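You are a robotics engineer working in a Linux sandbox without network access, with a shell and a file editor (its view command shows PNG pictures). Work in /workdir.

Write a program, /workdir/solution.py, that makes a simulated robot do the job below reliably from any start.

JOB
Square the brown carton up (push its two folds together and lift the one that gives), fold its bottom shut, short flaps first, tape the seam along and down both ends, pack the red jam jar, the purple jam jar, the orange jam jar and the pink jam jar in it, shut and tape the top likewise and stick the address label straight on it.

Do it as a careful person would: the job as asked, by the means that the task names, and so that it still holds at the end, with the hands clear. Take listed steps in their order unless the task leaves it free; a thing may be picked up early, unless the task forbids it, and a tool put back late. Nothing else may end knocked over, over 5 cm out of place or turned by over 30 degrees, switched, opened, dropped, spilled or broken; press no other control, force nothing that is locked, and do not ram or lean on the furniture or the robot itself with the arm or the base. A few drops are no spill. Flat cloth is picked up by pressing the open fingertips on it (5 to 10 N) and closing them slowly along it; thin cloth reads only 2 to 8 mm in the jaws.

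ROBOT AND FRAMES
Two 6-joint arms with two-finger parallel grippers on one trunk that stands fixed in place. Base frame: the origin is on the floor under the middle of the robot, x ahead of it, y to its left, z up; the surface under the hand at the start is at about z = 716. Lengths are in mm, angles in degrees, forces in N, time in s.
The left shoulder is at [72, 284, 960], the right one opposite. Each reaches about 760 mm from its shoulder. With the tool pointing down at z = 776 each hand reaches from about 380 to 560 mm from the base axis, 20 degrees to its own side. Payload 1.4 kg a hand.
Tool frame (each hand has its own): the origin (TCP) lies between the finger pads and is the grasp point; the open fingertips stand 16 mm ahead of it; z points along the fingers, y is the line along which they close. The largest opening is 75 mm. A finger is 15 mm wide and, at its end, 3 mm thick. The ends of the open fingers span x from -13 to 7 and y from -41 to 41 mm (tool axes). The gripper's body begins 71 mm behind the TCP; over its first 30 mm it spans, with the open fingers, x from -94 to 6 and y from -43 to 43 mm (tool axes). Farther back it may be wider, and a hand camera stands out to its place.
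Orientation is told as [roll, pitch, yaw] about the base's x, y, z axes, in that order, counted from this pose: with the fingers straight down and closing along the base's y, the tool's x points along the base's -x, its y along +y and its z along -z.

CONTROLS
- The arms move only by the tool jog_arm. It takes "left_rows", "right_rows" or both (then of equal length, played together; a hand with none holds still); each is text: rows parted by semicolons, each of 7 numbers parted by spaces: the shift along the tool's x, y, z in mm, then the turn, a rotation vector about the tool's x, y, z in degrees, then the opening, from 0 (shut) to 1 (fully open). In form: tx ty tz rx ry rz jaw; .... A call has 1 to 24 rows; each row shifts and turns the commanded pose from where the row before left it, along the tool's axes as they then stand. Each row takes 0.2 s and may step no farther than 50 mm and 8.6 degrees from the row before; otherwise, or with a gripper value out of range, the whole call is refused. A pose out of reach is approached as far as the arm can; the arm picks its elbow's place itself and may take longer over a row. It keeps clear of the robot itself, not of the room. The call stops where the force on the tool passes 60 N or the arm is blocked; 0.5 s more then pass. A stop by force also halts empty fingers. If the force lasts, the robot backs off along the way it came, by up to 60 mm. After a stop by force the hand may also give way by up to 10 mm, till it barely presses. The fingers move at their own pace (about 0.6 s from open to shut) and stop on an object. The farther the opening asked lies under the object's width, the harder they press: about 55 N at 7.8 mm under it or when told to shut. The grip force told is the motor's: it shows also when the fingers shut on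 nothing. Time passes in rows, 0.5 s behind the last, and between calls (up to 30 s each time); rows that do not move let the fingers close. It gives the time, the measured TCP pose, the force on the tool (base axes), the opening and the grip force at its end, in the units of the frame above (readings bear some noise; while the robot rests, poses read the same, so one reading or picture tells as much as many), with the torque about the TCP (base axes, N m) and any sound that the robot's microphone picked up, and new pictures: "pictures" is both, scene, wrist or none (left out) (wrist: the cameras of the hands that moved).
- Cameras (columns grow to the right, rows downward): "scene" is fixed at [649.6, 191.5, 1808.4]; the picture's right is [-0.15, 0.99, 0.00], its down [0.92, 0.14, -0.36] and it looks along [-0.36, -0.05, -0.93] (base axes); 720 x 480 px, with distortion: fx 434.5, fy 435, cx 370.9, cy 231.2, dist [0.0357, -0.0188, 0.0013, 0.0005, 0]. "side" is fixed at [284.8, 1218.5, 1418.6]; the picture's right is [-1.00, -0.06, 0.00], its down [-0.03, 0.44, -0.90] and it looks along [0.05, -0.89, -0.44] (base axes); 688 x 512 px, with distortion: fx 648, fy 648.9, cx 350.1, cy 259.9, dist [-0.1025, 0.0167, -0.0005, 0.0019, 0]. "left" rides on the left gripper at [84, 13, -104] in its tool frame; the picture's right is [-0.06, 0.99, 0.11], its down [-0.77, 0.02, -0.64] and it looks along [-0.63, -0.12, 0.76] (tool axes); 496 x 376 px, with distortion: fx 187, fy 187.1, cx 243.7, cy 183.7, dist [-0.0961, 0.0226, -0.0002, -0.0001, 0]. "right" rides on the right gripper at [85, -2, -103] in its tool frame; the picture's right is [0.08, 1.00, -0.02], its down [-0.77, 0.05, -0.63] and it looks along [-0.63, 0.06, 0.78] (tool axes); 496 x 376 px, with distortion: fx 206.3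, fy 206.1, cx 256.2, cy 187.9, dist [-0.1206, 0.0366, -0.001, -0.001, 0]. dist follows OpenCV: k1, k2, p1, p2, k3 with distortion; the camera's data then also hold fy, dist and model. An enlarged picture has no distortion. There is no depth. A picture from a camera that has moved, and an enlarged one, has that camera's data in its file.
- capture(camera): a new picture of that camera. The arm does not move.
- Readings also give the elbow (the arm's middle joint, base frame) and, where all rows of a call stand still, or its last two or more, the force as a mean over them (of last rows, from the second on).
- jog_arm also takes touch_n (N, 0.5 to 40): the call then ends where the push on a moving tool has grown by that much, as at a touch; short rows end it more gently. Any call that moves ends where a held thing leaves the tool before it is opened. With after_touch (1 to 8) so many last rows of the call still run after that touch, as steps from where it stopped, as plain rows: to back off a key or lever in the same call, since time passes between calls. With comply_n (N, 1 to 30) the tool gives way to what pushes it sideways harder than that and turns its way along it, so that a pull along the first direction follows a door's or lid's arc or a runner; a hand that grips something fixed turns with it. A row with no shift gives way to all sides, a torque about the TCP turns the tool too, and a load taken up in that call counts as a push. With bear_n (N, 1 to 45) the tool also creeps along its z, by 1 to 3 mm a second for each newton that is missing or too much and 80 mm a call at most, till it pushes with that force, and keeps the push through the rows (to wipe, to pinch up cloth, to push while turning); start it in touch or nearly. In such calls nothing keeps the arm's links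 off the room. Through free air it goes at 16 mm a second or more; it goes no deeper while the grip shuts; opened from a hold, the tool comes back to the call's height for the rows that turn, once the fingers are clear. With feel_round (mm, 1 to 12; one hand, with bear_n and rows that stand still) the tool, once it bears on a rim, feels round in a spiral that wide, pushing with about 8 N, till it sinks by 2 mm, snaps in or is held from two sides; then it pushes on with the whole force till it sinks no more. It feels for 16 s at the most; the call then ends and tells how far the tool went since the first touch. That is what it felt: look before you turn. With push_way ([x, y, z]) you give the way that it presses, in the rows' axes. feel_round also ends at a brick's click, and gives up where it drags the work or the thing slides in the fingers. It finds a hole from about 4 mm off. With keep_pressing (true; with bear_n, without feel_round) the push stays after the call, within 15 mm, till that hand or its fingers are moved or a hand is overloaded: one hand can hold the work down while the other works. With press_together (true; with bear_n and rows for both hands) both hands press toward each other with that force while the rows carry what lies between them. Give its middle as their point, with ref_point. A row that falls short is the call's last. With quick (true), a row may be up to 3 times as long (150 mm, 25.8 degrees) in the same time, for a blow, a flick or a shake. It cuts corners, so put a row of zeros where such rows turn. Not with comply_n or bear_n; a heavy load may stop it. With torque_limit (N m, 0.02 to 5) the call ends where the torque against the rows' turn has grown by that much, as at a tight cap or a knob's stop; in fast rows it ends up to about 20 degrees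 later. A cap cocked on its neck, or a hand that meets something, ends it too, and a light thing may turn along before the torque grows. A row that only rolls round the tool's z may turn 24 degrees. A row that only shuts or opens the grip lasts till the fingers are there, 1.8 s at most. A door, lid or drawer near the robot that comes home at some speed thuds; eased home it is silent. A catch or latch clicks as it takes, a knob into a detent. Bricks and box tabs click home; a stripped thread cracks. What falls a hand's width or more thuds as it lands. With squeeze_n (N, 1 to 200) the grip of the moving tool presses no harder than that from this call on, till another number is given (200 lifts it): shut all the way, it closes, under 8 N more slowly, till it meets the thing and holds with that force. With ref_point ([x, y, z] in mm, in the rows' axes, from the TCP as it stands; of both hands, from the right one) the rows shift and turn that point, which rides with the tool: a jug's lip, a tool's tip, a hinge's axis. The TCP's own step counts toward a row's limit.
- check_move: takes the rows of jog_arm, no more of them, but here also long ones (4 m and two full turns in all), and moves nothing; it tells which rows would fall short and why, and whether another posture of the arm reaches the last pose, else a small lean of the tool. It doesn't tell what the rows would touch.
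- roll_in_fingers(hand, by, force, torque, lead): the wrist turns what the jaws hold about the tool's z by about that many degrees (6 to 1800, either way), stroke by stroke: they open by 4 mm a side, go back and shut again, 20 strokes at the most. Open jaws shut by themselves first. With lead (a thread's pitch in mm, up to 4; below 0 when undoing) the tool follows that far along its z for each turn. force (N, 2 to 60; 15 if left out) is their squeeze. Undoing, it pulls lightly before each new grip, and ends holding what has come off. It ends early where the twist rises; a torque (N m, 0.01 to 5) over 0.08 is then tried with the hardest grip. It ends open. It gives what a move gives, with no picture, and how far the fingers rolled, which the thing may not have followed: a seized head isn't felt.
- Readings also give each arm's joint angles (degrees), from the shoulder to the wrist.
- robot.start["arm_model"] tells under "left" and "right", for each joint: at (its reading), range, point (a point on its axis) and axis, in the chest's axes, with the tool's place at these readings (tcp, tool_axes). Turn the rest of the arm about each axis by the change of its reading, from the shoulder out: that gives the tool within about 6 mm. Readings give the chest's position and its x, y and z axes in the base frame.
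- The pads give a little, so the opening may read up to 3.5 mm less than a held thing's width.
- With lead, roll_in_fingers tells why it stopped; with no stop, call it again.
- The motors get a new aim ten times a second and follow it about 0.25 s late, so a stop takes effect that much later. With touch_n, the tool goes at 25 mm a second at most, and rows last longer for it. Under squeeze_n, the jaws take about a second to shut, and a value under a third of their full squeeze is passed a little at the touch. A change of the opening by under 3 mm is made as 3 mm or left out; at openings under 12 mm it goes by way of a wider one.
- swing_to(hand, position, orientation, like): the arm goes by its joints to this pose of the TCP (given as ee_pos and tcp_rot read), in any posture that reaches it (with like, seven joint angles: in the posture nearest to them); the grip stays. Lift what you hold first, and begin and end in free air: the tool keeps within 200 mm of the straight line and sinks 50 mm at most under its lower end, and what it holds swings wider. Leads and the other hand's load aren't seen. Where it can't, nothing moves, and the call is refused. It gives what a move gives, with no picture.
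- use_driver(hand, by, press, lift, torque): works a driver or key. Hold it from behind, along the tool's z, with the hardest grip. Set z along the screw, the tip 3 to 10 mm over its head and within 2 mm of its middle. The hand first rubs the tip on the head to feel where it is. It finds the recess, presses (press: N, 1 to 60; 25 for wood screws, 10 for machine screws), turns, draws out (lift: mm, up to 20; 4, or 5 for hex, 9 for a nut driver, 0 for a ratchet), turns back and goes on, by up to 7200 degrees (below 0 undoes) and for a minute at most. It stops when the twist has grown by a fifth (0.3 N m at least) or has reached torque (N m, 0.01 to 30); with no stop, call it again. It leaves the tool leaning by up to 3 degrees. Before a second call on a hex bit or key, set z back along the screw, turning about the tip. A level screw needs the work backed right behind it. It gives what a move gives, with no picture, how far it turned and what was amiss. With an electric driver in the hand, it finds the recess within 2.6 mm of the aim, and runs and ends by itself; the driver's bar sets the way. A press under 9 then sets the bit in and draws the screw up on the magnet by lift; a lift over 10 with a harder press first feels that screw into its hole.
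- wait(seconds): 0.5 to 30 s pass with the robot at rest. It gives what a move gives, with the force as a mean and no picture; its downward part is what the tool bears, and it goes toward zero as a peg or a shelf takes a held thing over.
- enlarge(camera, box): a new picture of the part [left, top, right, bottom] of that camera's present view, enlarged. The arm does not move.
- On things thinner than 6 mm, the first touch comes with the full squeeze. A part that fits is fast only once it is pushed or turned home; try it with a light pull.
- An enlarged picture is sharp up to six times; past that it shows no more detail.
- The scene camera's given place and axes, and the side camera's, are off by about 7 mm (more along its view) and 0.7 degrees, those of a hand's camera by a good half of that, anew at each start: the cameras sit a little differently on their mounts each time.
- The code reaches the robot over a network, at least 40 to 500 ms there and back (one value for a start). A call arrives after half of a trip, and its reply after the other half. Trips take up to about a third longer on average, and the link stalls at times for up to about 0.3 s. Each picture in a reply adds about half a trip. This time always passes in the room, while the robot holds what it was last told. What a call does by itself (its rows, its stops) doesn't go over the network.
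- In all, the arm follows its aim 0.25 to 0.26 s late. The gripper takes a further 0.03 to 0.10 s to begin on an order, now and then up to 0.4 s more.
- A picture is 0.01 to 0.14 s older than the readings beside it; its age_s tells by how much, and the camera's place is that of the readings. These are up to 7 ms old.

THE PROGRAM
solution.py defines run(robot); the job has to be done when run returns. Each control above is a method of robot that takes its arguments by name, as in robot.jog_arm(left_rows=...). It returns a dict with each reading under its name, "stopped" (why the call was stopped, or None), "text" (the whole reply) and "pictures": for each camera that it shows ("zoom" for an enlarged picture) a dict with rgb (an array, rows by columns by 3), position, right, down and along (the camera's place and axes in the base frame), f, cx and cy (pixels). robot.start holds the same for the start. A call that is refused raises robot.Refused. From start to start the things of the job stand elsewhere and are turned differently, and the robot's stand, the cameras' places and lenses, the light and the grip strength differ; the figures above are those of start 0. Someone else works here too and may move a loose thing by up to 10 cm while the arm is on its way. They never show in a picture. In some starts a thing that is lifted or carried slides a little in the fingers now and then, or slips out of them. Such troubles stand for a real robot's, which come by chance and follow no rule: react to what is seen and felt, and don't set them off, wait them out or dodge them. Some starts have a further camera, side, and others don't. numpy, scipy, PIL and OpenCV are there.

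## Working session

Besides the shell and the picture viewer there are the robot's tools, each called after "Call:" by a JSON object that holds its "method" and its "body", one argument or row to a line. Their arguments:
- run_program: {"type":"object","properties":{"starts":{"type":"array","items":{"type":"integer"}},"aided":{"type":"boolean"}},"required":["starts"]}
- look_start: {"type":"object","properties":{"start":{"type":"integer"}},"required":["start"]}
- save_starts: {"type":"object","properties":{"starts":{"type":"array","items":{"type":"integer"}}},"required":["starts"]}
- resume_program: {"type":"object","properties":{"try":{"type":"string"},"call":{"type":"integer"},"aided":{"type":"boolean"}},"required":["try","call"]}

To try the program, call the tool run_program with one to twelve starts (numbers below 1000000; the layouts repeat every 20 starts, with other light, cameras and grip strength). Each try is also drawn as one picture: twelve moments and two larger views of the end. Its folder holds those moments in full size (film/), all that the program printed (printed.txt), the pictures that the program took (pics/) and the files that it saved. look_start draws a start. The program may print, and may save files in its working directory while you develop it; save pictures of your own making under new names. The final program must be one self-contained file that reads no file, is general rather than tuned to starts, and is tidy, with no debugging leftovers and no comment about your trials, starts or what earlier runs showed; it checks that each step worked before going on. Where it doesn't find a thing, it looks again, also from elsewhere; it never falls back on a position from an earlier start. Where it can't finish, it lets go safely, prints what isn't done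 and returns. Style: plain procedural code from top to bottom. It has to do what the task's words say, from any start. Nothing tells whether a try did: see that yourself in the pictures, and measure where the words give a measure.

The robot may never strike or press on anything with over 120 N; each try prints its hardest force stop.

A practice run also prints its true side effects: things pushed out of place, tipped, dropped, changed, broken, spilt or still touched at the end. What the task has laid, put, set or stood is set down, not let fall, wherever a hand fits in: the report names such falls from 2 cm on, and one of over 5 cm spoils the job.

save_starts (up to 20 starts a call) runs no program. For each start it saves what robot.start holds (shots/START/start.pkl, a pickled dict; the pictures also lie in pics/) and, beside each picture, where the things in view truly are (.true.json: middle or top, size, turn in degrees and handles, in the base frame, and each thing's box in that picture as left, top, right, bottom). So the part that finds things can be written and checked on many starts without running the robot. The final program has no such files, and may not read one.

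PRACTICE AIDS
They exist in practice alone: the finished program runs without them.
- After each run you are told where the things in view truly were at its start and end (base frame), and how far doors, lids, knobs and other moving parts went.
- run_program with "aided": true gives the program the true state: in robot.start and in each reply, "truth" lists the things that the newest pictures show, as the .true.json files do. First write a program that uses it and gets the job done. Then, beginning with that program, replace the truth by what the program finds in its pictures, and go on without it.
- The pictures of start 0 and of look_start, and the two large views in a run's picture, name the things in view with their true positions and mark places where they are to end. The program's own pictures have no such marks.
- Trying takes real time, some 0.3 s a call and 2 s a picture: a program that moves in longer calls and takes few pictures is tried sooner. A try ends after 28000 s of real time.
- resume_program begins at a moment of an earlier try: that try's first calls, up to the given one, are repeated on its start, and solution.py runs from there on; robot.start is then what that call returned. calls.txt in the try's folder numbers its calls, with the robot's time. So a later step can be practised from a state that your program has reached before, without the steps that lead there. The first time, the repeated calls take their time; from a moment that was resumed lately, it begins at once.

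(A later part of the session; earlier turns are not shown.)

```bash
cd /workdir && ls out v pics | head -60; ls runs/00*/pics | head -30
```

```text
v

out:
a.png
b.png
cal0.pkl
cal1.pkl
cal10.pkl
cal11.pkl
cal12.pkl
cal13.pkl
cal14.pkl
cal15.pkl
cal16.pkl
cal17.pkl
cal18.pkl
cal19.pkl
cal2.pkl
cal3.pkl
cal4.pkl
cal5.pkl
cal6.pkl
cal7.pkl
cal8.pkl
cal9.pkl
lay0.pkl
lay1.pkl
lay10.pkl
lay11.pkl
lay12.pkl
lay13.pkl
lay14.pkl
lay15.pkl
lay16.pkl
lay17.pkl
lay18.pkl
lay19.pkl
lay2.pkl
lay3.pkl
lay4.pkl
lay5.pkl
lay6.pkl
lay7.pkl
lay8.pkl
lay9.pkl
m0.png
m1.png
m2.png
m3.png
s.png
sights.pkl

pics:
runs/002_start2/pics:
000_left.json
000_left.png
000_right.json
000_right.png
000_scene.json
000_scene.png
000_side.json
000_side.png
001_zoom.json
001_zoom.png
002_zoom.json
002_zoom.png
003_zoom.json
003_zoom.png
004_zoom.json
004_zoom.png
005_zoom.json
005_zoom.png
006_zoom.json
006_zoom.png
007_zoom.json
007_zoom.png
008_zoom.json
008_zoom.png
010_side.json
010_side.png

runs/003_start2/pics:
000_left.json
```

```bash
cd /workdir && python3 - <<'E'
from PIL import Image
import glob
fs=sorted(glob.glob('runs/002_start2/pics/*zoom.png'))
M=Image.new('RGB',(1600,600))
for k,f in enumerate(fs):
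    i=Image.open(f); i.thumbnail((400,300)); M.paste(i,(k%4*400,k//4*300))
M.save('out/a.png')
E
```

```text
(no output)
```

View /workdir/out/a.png

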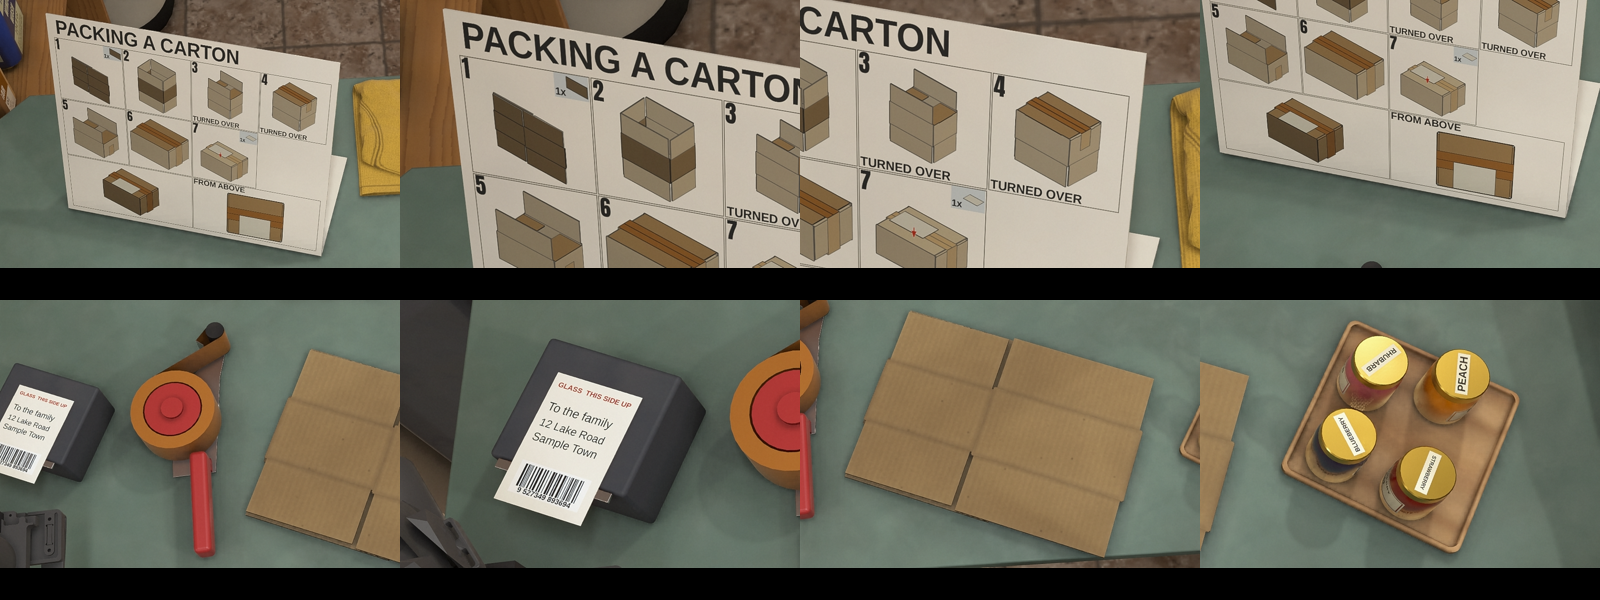

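```bash
cd /workdir && wc -l src/*.py dev/*.py && cat mk && cat dev/rs && cat src/j_label.py
```

```text
   195 src/a_arm.py
   274 src/b_motion.py
   423 src/c_vision.py
   154 src/d_survey.py
   126 src/e_plan.py
   160 src/f_square.py
   220 src/g_fold.py
   155 src/h_tape.py
    98 src/i_pack.py
    73 src/j_label.py
    40 dev/aid.py
    11 dev/beam.py
    18 dev/c1.py
     9 dev/cals.py
    32 dev/coll.py
    12 dev/d1.py
    26 dev/d2.py
    15 dev/d3.py
   104 dev/devlib.py
   222 dev/devlib2.py
    46 dev/dry.py
    31 dev/dry2.py
    36 dev/e1.py
    17 dev/e10.py
    18 dev/e11.py
    18 dev/e12.py
    15 dev/e13.py
    24 dev/e14.py
    36 dev/e15.py
    36 dev/e2.py
    14 dev/e20.py
    32 dev/e21.py
    26 dev/e3.py
    28 dev/e4.py
    24 dev/e5.py
    26 dev/e6.py
    34 dev/e7.py
    22 dev/e8.py
    13 dev/e9.py
    10 dev/ed.py
    20 dev/f1.py
    15 dev/f2.py
    16 dev/f3.py
    31 dev/fit1.py
    18 dev/fit2.py
    15 dev/fit3.py
    32 dev/fit4.py
    41 dev/fit5.py
    22 dev/fr.py
     8 dev/g.py
    12 dev/geo.py
    18 dev/grid.py
    14 dev/gun0.py
    10 dev/j1.py
   249 dev/lib.py
    12 dev/m.py
    35 dev/maps.py
    12 dev/mont.py
    38 dev/off.py
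    24 dev/s1.py
    37 dev/s2.py
    19 dev/s3.py
    12 dev/s4.py
    13 dev/s5.py
    22 dev/s6.py
    22 dev/s7.py
   302 dev/steps.py
    17 dev/stiff.py
    14 dev/t0.py
     8 dev/t1.py
    16 dev/t2.py
    23 dev/t3.py
    13 dev/t4.py
    19 dev/t5.py
     9 dev/t6.py
    14 dev/t7.py
     7 dev/tl.py
    10 dev/tr.py
    10 dev/trg.py
    15 dev/v.py
  4117 total
#!/bin/bash
cd /workdir; cat src/[a-y]_*.py dev/devlib2.py "$@" > solution.py; python3 -m py_compile solution.py
#!/bin/bash
# usage: rs RUN/START CALL "statements"
cd /workdir
python3 - "$@" <<'P'
import sys
r,c,st=sys.argv[1:4]
body="\n".join("        "+l for l in st.split("\n"))
open('/tmp/drv.py','w').write(f'''

def run(robot):
    robot = begin(robot, ({r.replace("/","_start")!r}, {c}))
    try:
{body}
    except Trouble as t:
        log("TROUBLE", t)
    print("calls", DEV["n"], "real", round(time.time() - DEV["t0"]))
''')
P
./mk dev/d2.py /tmp/drv.py


# ---------------------------------------------------------------- the label

def label_pinch(bearing, side, tilt, jaw):
    """The left hand's fingers over and under the end of the label that stands out of the feeder."""
    way = vec(cos(bearing), sin(bearing), 0)
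    point = vec(-39 - 9 * abs(way[1]), -18 * way[1], 0)
    return [hold("left", point, lean(way, 90 - tilt, side * np.cross(way, UP)), jaw, at=vec(-3, 0, 14))]


def label_presser(x, force):
    return [hold("right", vec(x, -5, 0), lean(Y, 35, -X), 0.0, -UP * force)]


def label_spot():
    middle, A = carton_frame()
    return middle + A @ vec(0, 26, ON_BOTTOM), A


def see_label(robot):
    S["label"] = search(robot, "label", find_label, "left")
    S["things"]["feeder"] = feeder_boxes(S["label"])
    return lying(S["label"], 75)


def label_grasp():
    """The bearing and the side of a pinch that suits both the feeder and the carton."""
    def merit(option):
        bearing, side, tilt = option
        taking, laying = label_pinch(bearing, side, tilt, 0.5), shifted(label_pinch(bearing, side, tilt + 9, 0.2), 8 * UP)
        holds = moved(lying(S["label"], 75), shifted(taking, -35 * X) + shifted(taking, 0, 45)) + moved(label_spot(), laying + shifted(laying, 0, 45))
        return min(ease(holds), 24) - abs(bearing + 30) / 15 - abs(tilt - 13) / 2

    best = max(grid(np.arange(-110, 40, 10), (1, -1), (13, 19, 25)), key=merit)
    log("label grasp", fm(best), "%.0f" % merit(best))  #DEV
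    return best


def stick_label(robot):
    """Peels the label off by its free end, lays it along the seam and dabs it down."""
    watch_carton(robot)
    see_standing(robot)
    overview(robot)
    frame = see_label(robot)
    bearing, side, tilt = label_grasp()
    around, taken = (label_pinch(bearing, side, tilt, jaw) for jaw in (0.5, 0.0))
    frame = approach(robot, frame, shifted(around, 10 * UP, 45), see_label)
    home_in(robot, frame, shifted(around, 0, 30))
    work(robot, frame, around, step=8)
    grip(robot, 0.0)
    peek_label(robot, "shut")  #DEV
    work(robot, frame, shifted(taken, 60 * UP), shifted(taken, 130 * UP), step=5)
    peek_label(robot, "up")  #DEV
    _, point, R, *_, at = taken[0]
    S["load"]["left"] = np.array([(*at + (middle - point) @ R, 45) for middle in (vec(-10, 0, -10), vec(25, 0, -45))]), *EMPTY[1:]
    laid, freed = (label_pinch(bearing, side, tilt + 9, jaw) for jaw in (0.0, 0.15))
    frame = approach(robot, label_spot(), shifted(laid, vec(14, 0, 105)), lambda robot: see_standing(robot, ()) and label_spot())
    work(robot, frame, *[shifted(laid, vec(x, 0, z)) for x, z in ((14, 105), (14, 45), (5, 25), (0, 9))], step=6)
    S["load"]["left"] = EMPTY
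    peek_label(robot, "laid", frame)  #DEV
    reach(robot, frame, shifted(label_presser(35, 0), 60 * UP))
    work(robot, frame, label_presser(35, 0), label_presser(35, 6), step=8)
    grip(robot, 0.15)
    work(robot, frame, shifted(freed, 0, 50), shifted(freed, 80 * UP, 50), step=6)
    peek_label(robot, "back", frame)  #DEV
    work(robot, frame, label_presser(35, 0), shifted(label_presser(35, 0), 20 * UP), step=8)
    swing(robot, aside("left"))
    for x in (10, -15, -35, -52, 50):
        hover = shifted(label_presser(x, 0), 20 * UP)
        work(robot, frame, hover, label_presser(x, 0), label_presser(x, 6), label_presser(x, 0), hover, step=8)
    work(robot, frame, shifted(label_presser(50, 0), 80 * UP))
    peek_label(robot, "done", frame)  #DEV
```

```bash
cd /workdir && cat src/a_arm.py src/b_motion.py
```

```text
"""Squares up a carton, tapes its bottom, packs four jam jars, tapes its top and sticks the label on."""
import itertools
import math
import re

import cv2
import numpy as np
from scipy.optimize import least_squares
from scipy.spatial.transform import Rotation

HANDS = ("left", "right")
X, Y, UP = np.eye(3)
S = {}      # what is known of the robot and the work


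class Trouble(Exception):
    """A step that could not be done."""


# ---------------------------------------------------------------- geometry

def vec(*parts):
    return np.array(parts, float)


def norm(v):
    return np.linalg.norm(v, axis=-1)


def unit(v):
    return v / np.maximum(norm(v), 1e-9)[..., None]


def sin(angle):
    return np.sin(np.radians(angle))


def cos(angle):
    return np.cos(np.radians(angle))


def atan(y, x):
    return np.degrees(np.arctan2(y, x))


def wrap(angle, period=360.0):
    return (angle + period / 2) % period - period / 2


def rotvec(R):
    return np.degrees(cv2.Rodrigues(R)[0].ravel())


def from_rotvec(v):
    return cv2.Rodrigues(np.radians(v))[0]


def turn(axis, angle):
    return from_rotvec(unit(axis) * angle)


def about(k, angles):
    """Rotations about the k-th axis, one for each angle."""
    R = np.zeros(np.shape(angles) + (3, 3))
    i, j, c, s = (k + 1) % 3, (k + 2) % 3, cos(angles), sin(angles)
    R[..., k, k], R[..., i, i], R[..., j, j], R[..., j, i], R[..., i, j] = 1, c, c, s, -s
    return R


def axes(z, x):
    """Tool axes with the fingers along z and the tool's x nearest to the given way."""
    z = unit(z)
    x = unit(x - z * (x @ z))
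    return np.column_stack([x, np.cross(z, x), z])


def lean(way, angle, x):
    """Tool axes with the fingers turned by an angle from straight down toward a level way."""
    return axes(unit(way) * sin(angle) - UP * cos(angle), x)


def box_gap(spheres, middle, A, half):
    """The least distance from balls (x, y, z, radius) to a box."""
    d = np.abs((spheres[..., :3] - middle) @ A) - half
    return (norm(np.maximum(d, 0)) + np.minimum(d.max(axis=-1), 0) - spheres[..., 3]).min(axis=-1)


def balls_gap(one, other):
    one, other = one[..., :, None, :], other[..., None, :, :]
    return (norm(one[..., :3] - other[..., :3]) - one[..., 3] - other[..., 3]).min(axis=(-1, -2))


# ---------------------------------------------------------------- the arms

DOWN_POSE = np.diag([-1.0, 1.0, -1.0])
BASE = {"left": vec(60, 300, 960), "right": vec(60, -300, 960)}
LOWEST, HIGHEST = vec(-140, -88, 16, -88, 2, -118), vec(140, 118, 175, 88, 178, 118)
SPRINGS = vec(80, 80, 80, 10, 10, 10)       # N m for a radian that a joint gives
FINGERTIP = vec(0, 0, 16)
BEAM = (vec(30, 0, 862), vec(140, 410, 32))
EMPTY = (np.zeros((0, 4)), 0 * UP, FINGERTIP)       # a hand's load: its balls, the force that bears it, and where
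HAND_BALLS = np.array([(0, 0, 4, 10), (-10, 0, -20, 18), (-16, 0, -46, 23), (-48, 0, -44, 22), (-78, 0, -56, 22),
                       (-12, 26, -75, 19), (-12, -26, -75, 19), (-76, 26, -75, 19), (-76, -26, -75, 19),
                       (-44, 0, -105, 32), (-44, 0, -140, 31), (-44, 0, -172, 31),
                       (25, 0, -118, 10), (55, 0, -118, 10), (91, 0, -116, 22)], float)


def other(hand):
    return HANDS[hand == "left"]


def joints(hand, p, R):
    """Joint angles for a tool pose; out of reach, the elbow is told beyond its limit."""
    origin, tilt = S["base"][hand]
    w = (p - 166.3 * R[..., 2] - 44 * R[..., 0] - origin) @ tilt
    swivel = atan(w[..., 1], w[..., 0])
    A = about(2, -swivel) @ tilt.T @ R
    pitch = atan(-A[..., 0, 2], -A[..., 2, 2])
    side = np.degrees(np.arcsin(np.clip(A[..., 1, 2], -1, 1)))
    B = DOWN_POSE @ about(0, -side) @ about(1, -pitch) @ A
    r, h = np.hypot(w[..., 0], w[..., 1]) - 20 + 74 * sin(pitch), w[..., 2] + 74 * cos(pitch)
    d = np.hypot(r, h)
    bend = np.degrees(np.arccos(np.clip((d * d - 264 ** 2 - 252.24 ** 2) / (2 * 264 * 252.24), -1, 1)))
    shoulder = atan(r, h) - atan(252.24 * sin(bend), 264 + 252.24 * cos(bend))
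    elbow = bend + 13.76 - np.maximum(d - 516.24, 0) / 4
    return np.stack([swivel, shoulder, elbow, 180 + pitch - shoulder - elbow, 90 - side, atan(B[..., 1, 0], B[..., 0, 0])], axis=-1)


def links(hand, q):
    """The elbow, the forearm's end, the wrist with its axes, and the tool's pose."""
    origin, tilt = S["base"][hand]
    swivel = tilt @ about(2, q[..., 0])
    elbow = origin + 20 * swivel[..., 0] + 264 * (swivel @ about(1, q[..., 1]))[..., 2]
    knuckle = elbow + 252.24 * (swivel @ about(1, q[..., 1] + q[..., 2] - 13.76))[..., 2]
    A = swivel @ about(1, q[..., 1] + q[..., 2] + q[..., 3] - 180)
    wrist = knuckle - 74 * A[..., 2]
    R = A @ about(0, 90 - q[..., 4]) @ DOWN_POSE @ about(2, q[..., 5])
    return elbow, knuckle, wrist, A, wrist + 166.3 * R[..., 2] + 44 * R[..., 0], R


def forward(hand, q):
    return links(hand, q)[4:]


def margin(q):
    """Degrees left to the nearest joint limit."""
    return np.minimum(q - LOWEST, HIGHEST - q).min(axis=-1)


def balls(hand, q, jaw=0.0):
    """Balls (x, y, z, radius) that cover a hand, what it holds, and its arm."""
    elbow, knuckle, wrist, A, p, R = links(hand, q)
    spread = vec(0, 37 * jaw, 0, 0)
    local = np.vstack([HAND_BALLS[:4] + spread, HAND_BALLS[:4] - spread, HAND_BALLS[4:], S["load"][hand][0]])
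    arm = [wrist + 62 * A[..., 0], wrist + 45 * A[..., 0] + 50 * A[..., 2]]
    arm += [knuckle + t * (elbow - knuckle) for t in np.linspace(0, 1, 6)] + [elbow + t * (BASE[hand] - elbow) for t in (0.2, 0.4, 0.6, 0.8)]
    middles = np.concatenate([p[..., None, :] + local[:, :3] @ np.swapaxes(R, -1, -2), np.stack(arm, axis=-2)], axis=-2)
    radii = np.r_[local[:, 3], 36, 32, 40, 36, 36, 36, 42, 55, 42, 38, 38, 38]
    return np.concatenate([middles, np.broadcast_to(radii[:, None], middles.shape[:-1] + (1,))], axis=-1)


def jacobian(hand, q, at):
    """Metres for a radian that a point of the tool moves with each joint."""
    p, R = forward(hand, q[..., None, :] + 0.01 * np.eye(7, 6))
    point = p + R @ at
    return (point[..., :6, :] - point[..., 6:, :]) / 1000 / math.radians(0.01)


def give(hand, q, push, at):
    """By how much the soft joints give when a point of the tool pushes with a force."""
    return np.degrees(jacobian(hand, q, at) @ push / SPRINGS)


def misread(hand, q):
    """By how much the joints' true angles differ from the motors': an offset, and the play that the arm's weight takes up."""
    _, knuckle, wrist, A, p, R = links(hand, q)
    palm = p + R @ vec(-36, 0, -100)
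    levers = [(np.cross(UP, palm - hinge) * axis).sum(axis=-1) for hinge, axis in ((knuckle, A[..., 1]), (wrist, -A[..., 0]), (wrist, R[..., 2]))]
    return S["offsets"][hand] + 0.25 * np.tanh(np.stack(levers, axis=-1) / vec(10, 12, 6)) @ np.eye(6)[3:]


def rectified(hand, p, R):
    """A pose told by the robot, moved along with the arm's true base."""
    origin, tilt = S["base"][hand]
    return origin + tilt @ (p - BASE[hand]), tilt @ R


def motor_angles(hand):
    R = Rotation.from_euler("xyz", S["reading"][hand + "_tcp_rot"], degrees=True).as_matrix() @ DOWN_POSE
    return joints(hand, *rectified(hand, vec(*S["reading"][hand + "_ee_pos"]), R))


def posture(hand):
    q = motor_angles(hand)
    return q + misread(hand, q)


def pose(hand):
    return forward(hand, posture(hand))


def fingertip(hand, at=FINGERTIP):
    p, R = pose(hand)
    return p + R @ at


def opening(hand):
    return S["reading"][hand + "_finger_gap"]


def felt(hand, at=FINGERTIP):
    """The force with which a point of the tool pushes, from how far the joints give."""
    q = posture(hand)
    return np.linalg.lstsq(jacobian(hand, q, at) / SPRINGS[:, None], np.radians(S["aim"][hand][:6] - q), rcond=None)[0]


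# ---------------------------------------------------------------- moving

def strides(hand, track, step, degrees):
    """How many rows each piece of a track of joint angles needs."""
    p, R = forward(hand, track[:, :6])
    turned = np.degrees(np.arccos(np.clip(((R[1:] * R[:-1]).sum(axis=(1, 2)) - 1) / 2, -1, 1)))
    return np.maximum(norm(np.diff(p, axis=0)) / step, turned / degrees)


def between(track, places):
    return np.column_stack([np.interp(places, range(len(track)), column) for column in track.T])


def allowance(hand, q):
    """What to add to true joint angles to have the motors' aims."""
    return give(hand, q, *S["load"][hand][1:]) - misread(hand, q)


def play(robot, tracks, or_less=False, **options):
    """Plays tracks of true joint angles and openings."""
    for hand, track in tracks.items():
        track = np.vstack([S["aim"][hand], track])
        motors = np.clip(track[:, :6] + allowance(hand, track[:, :6]), LOWEST, HIGHEST)
        tracks[hand] = np.column_stack([np.vstack([S["sent"][hand], motors[1:]]), track])
    counts = np.ceil(np.max([strides(hand, track, 48, 8.3) for hand, track in tracks.items()], axis=0) + 1e-6)
    places = np.concatenate([i + np.arange(1, n + 1) / n for i, n in enumerate(counts)])
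    check_tracks(tracks)  #DEV
    for part in np.array_split(places, math.ceil(len(places) / 24)):
        stop = send(robot, {hand: between(track, part) for hand, track in tracks.items()}, options)
        if stop and not or_less:
            raise Trouble(stop)
        if stop:
            return


def send(robot, tracks, options):
    """Makes one call and keeps count of where the motors were sent. Tells why it stopped, if it did."""
    rows = {}
    for hand, track in tracks.items():
        p, R = forward(hand, np.vstack([S["sent"][hand], track[:, :6]]))
        steps = [(*(p[i + 1] - p[i]) @ R[i], *rotvec(R[i].T @ R[i + 1]), jaw) for i, jaw in enumerate(track[:, 12])]
        rows[hand + "_rows"] = ";".join(" ".join("%.4f" % number for number in step) for step in steps)
    S["reading"] = reply = robot.jog_arm(**rows, **options)
    S["heard"] += re.findall(r"\w+", reply.get("heard") or "")
    short = {hand: reply[key] for hand in HANDS for key in reply if key.startswith(hand + " hand out of reach")}
    stop = reply["stopped"] or " ".join(short.values())
    for hand, track in tracks.items():
        row = re.search(r"row (\d+)", stop)
        track = track[:max(int(row.group(1)), 1)] if row else track
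        (a, b), (A, B) = forward(hand, np.vstack([S["sent"][hand], track[:, :6]])[-2:])
        S["sent"][hand], S["aim"][hand] = np.split(track[-1], [6])
        missing = re.search(r"short by ([\d.]+) mm and ([\d.]+)", short.get(hand, ""))
        if missing:
            length, angle = map(float, missing.groups())
            S["sent"][hand] = joints(hand, b + unit(a - b) * length, B @ turn(rotvec(B.T @ A), angle))
        if "measured one" in stop:
            S["sent"][hand] = motor_angles(hand)
        if stop:
            take_aim(hand, track[-1, 12])
    after_call(reply)  #DEV
    return stop


def take_aim(hand, jaw):
    """Goes on from where the motors were last sent."""
    S["aim"][hand] = np.r_[S["sent"][hand] - allowance(hand, S["sent"][hand]), jaw]


def named(left, right):
    return {hand: part for hand, part in zip(HANDS, (left, right)) if part is not None}


def off_beam(hand, q, jaw):
    return box_gap(balls(hand, np.array([q, q + allowance(hand, q)]), jaw or 0.0), *beam(hand)).min(axis=0) / 2 - 1


def leaned_off(R, wanted):
    """Tool axes near R at which nothing that is wanted is below zero."""
    nudges = np.array([about(k, angle) for k, angle in ((0, 0.1), (1, 0.1), (2, 0.1), (2, 0))])
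    for _ in range(40):
        lack = (np.minimum(wanted(nudges @ R), 0) ** 2).sum(axis=1)
        if lack[3] < 0.5:
            break
        R = turn(lack[3] - lack[:3], 1.0) @ R
    leaned(DEV["hand"], _)  #DEV
    return R


def state_of(hand, way):
    """Joint angles and opening for a waypoint (position, axes, opening); an opening of None stays as it is."""
    def solved(R):
        return np.clip(joints(hand, way[0] + (way[1] - R) @ FINGERTIP, R), LOWEST - 4, HIGHEST + 4)

    DEV["hand"] = hand  #DEV
    return np.r_[solved(leaned_off(way[1], lambda R: off_beam(hand, solved(R), way[2])[:, None])), S["aim"][hand][6] if way[2] is None else way[2]]


def move(robot, left=None, right=None, step=15.0, degrees=6.0, **options):
    """Moves the hands together along straight lines through their waypoints."""
    ways = {hand: way if isinstance(way, list) else [way] for hand, way in named(left, right).items()}
    tracks = {hand: [S["aim"][hand]] for hand in ways}
    for i in range(max(map(len, ways.values()))):
        ends = {}
        for hand, way in ways.items():
            p, R, jaw = way[min(i, len(way) - 1)]
            ends[hand] = np.array([tracks[hand][-1], state_of(hand, (p, R, tracks[hand][-1][6] if jaw is None else jaw))])
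        n = math.ceil(max(strides(hand, pair, step, degrees)[0] for hand, pair in ends.items()) + 1e-6)
        for hand, pair in ends.items():
            (a, b), (A, B) = forward(hand, pair[:, :6])
            tracks[hand] += [state_of(hand, (a + (b - a) * k, A @ from_rotvec(rotvec(A.T @ B) * k), pair[1, 6])) for k in np.arange(1, n + 1) / n]
    play(robot, {hand: track[1:] for hand, track in tracks.items()}, **options)


def grip(robot, left=None, right=None, **options):
    play(robot, {hand: [np.r_[S["aim"][hand][:6], jaw]] for hand, jaw in named(left, right).items()}, **options)


def beam(hand):
    """A box round the robot's beam, both where it is and where an arm's control takes it to be."""
    shift = S["base"][hand][0] - BASE[hand] if hand else 0 * X
    return BEAM[0] + shift / 2, np.eye(3), BEAM[1] + np.abs(shift) / 2


def room(spheres, hand=None, but=()):
    """The distances from balls to the table, the robot's beam and each known thing."""
    boxes = [beam(hand)] + [box for name, parts in S["things"].items() if name not in but for box in parts]
    return np.array([(spheres[..., 2] - spheres[..., 3]).min(axis=-1) - S["table"]] + [box_gap(spheres, *box) for box in boxes])


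def stays_clear(gaps, spheres, distance=22):
    """Whether a way keeps a good distance from everything, except near ends that lie closer."""
    gone = np.r_[0, np.cumsum(norm(np.diff(spheres[..., :3], axis=0)).max(axis=1))]
    asked = np.minimum(np.minimum(gaps[..., :1] + gone / 8, gaps[..., -1:] + (gone[-1] - gone) / 8) - 3, distance)
    return (gaps >= asked).all()


def route(hand, start, goal, beside=None, distance=22):
    """Postures between which the arm can swing freely from start to goal, or None."""
    jaw = max(start[6], goal[6])

    def gaps(spheres):
        return room(spheres, hand) if beside is None else np.vstack([room(spheres, hand), balls_gap(spheres, beside) - 15])

    def free(a, b):
        spheres = balls(hand, np.linspace(a, b, 3 + int(np.abs(b - a).max() / 2))[:, :6], jaw)
        return stays_clear(gaps(spheres), spheres, distance)

    if free(start, goal):
        return np.array([start, goal])
    chance = np.random.default_rng(0)
    nodes = start + (goal - start) * chance.uniform(-0.3, 1.3, (500, 1)).clip(0, 1)
    nodes[:, :6] += chance.normal(size=(500, 6)) * chance.uniform(3, 35, (500, 1))
    p, R = forward(hand, np.array([start, goal])[:, :6])
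    nodes[:8, :6] = np.vstack([joints(hand, p + UP * rise, R) for rise in (40, 80, 130, 200)])
    nodes[8:10, :6] = [(end[0], 10, 70, 60, 90, end[5]) for end in (start, goal)]
    kept = (margin(nodes[:, :6]) > 5) & (gaps(balls(hand, nodes[:, :6], jaw)).min(axis=0) > distance)
    nodes, plain = np.vstack([start, goal, nodes[kept][:200]]), 2 + kept[:10].sum()
    length = norm((nodes[:, None] - nodes)[..., :6] * vec(1.5, 1.5, 1.2, 1, 1, 0.7)) + 10
    length[:plain, :plain] *= 0.6
    cost, paths, offers = {0: 0.0}, {0: [0]}, np.full(length.shape, np.inf)
    offers[0, 2:] = (length[0] + 1.5 * length[1])[2:]
    for _ in range(1200):
        i, j = np.unravel_index(offers.argmin(), offers.shape)
        if np.isinf(offers[i, j]):
            break
        offers[i, j] = np.inf
        if free(nodes[i], nodes[j]):
            cost[j], paths[j] = cost[i] + length[i, j], paths[i] + [j]
            if free(nodes[j], goal):
                return nodes[paths[j] + [1]]
            offers[j] = cost[j] + length[j] + 1.5 * length[1]
            offers[:, [1, *paths]] = np.inf
    return route(hand, start, goal, beside, distance - 12) if distance > 0 else None


def follow(robot, routes, step, **options):
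    """Plays routes of equal length at an even pace."""
    spent = np.r_[0, np.cumsum(np.max([strides(h, r, step, 7.5) for h, r in routes.items()], axis=0) + 1e-6)]
    places = np.interp(np.linspace(0, spent[-1], 1 + math.ceil(spent[-1]))[1:], spent, range(len(spent)))
    play(robot, {hand: between(track, places) for hand, track in routes.items()}, **options)


def evenly(postures):
    gone = np.r_[0, np.cumsum(norm(np.diff(postures, axis=0)) + 1e-6)]
    return between(postures, np.interp(np.linspace(0, gone[-1], 120), gone, range(len(gone))))


def swing(robot, left=None, right=None, step=42.0, **options):
    """Takes the hands through free air to a waypoint each, round all known things and each other."""
    goals = {hand: state_of(hand, way) for hand, way in named(left, right).items()}
    if len(goals) == 2:
        routes = {hand: route(hand, S["aim"][hand], goal) for hand, goal in goals.items()}
        if all(found is not None for found in routes.values()):
            routes = {hand: evenly(found) for hand, found in routes.items()}
            spheres = [balls(hand, track[:, :6], track[:, 6].max()) for hand, track in routes.items()]
            if stays_clear(balls_gap(*spheres) - 15, np.concatenate(spheres, axis=1)):
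                return follow(robot, routes, step, **options)
    for order in (list(goals), list(goals)[::-1])[:len(goals)]:
        states, routes = dict(S["aim"]), {}
        for hand in order:
            still = states[other(hand)]
            routes[hand] = route(hand, states[hand], goals[hand], balls(other(hand), still[:6], still[6]))
            states[hand] = goals[hand]
        if all(found is not None for found in routes.values()):
            for hand in order:
                follow(robot, {hand: evenly(routes[hand])}, step, **options)
            return
    raise Trouble("no free way for the arm")


SPARE = vec(5, 5, 14, 6, 12, 4)


def slack(q):
    """For each joint, the degrees left to its limits beyond what is kept spare."""
    return np.minimum(q - LOWEST - SPARE, HIGHEST - q - SPARE.clip(0, 8))


def tip(hand, point, R, jaw=None, push=0 * UP, at=FINGERTIP):
    """A waypoint that puts a point of the hand at a place, pushing with a force. The tool leans off R if the reach or the beam needs it."""
    def postures(R):
        q = joints(hand, point - R @ at, R)
        return q, q + give(hand, q, push, at)

    def wanted(R):
        q, asked = postures(R)
        return np.column_stack([slack(q), margin(asked + allowance(hand, asked)) - 2, off_beam(hand, asked, jaw) - 2])

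    DEV["hand"] = hand  #DEV
    return (*forward(hand, postures(leaned_off(R, wanted))[1]), jaw)


def outward(hand, point):
    """Tool axes that lean away from the arm's base, the more the farther off a point is."""
    way = (point - BASE[hand]) * (1, 1, 0)
    return lean(way, np.interp(norm(way), (400, 600), (0, 30)), -way)


def aside(hand, jaw=None):
    """A waypoint beside the robot, out of the cameras' way."""
    return (*forward(hand, vec(80 if hand == "left" else -80, 0, 90, 65, 90, 0)), jaw)


def wake(robot):
    S.update(reading=robot.start, heard=[], things={}, table=718.0, aim={})
    S["base"] = {hand: (BASE[hand], np.eye(3)) for hand in HANDS}
    S["offsets"] = {hand: np.zeros(6) for hand in HANDS}
    S["mount"] = {camera: np.zeros(6) for camera in (*HANDS, "scene")}
    S["load"] = {hand: EMPTY for hand in HANDS}
    S["sent"] = {hand: motor_angles(hand) for hand in HANDS}
    S["tint"] = {}
    for hand in HANDS:
        take_aim(hand, min(opening(hand) / 75, 1.0))
```

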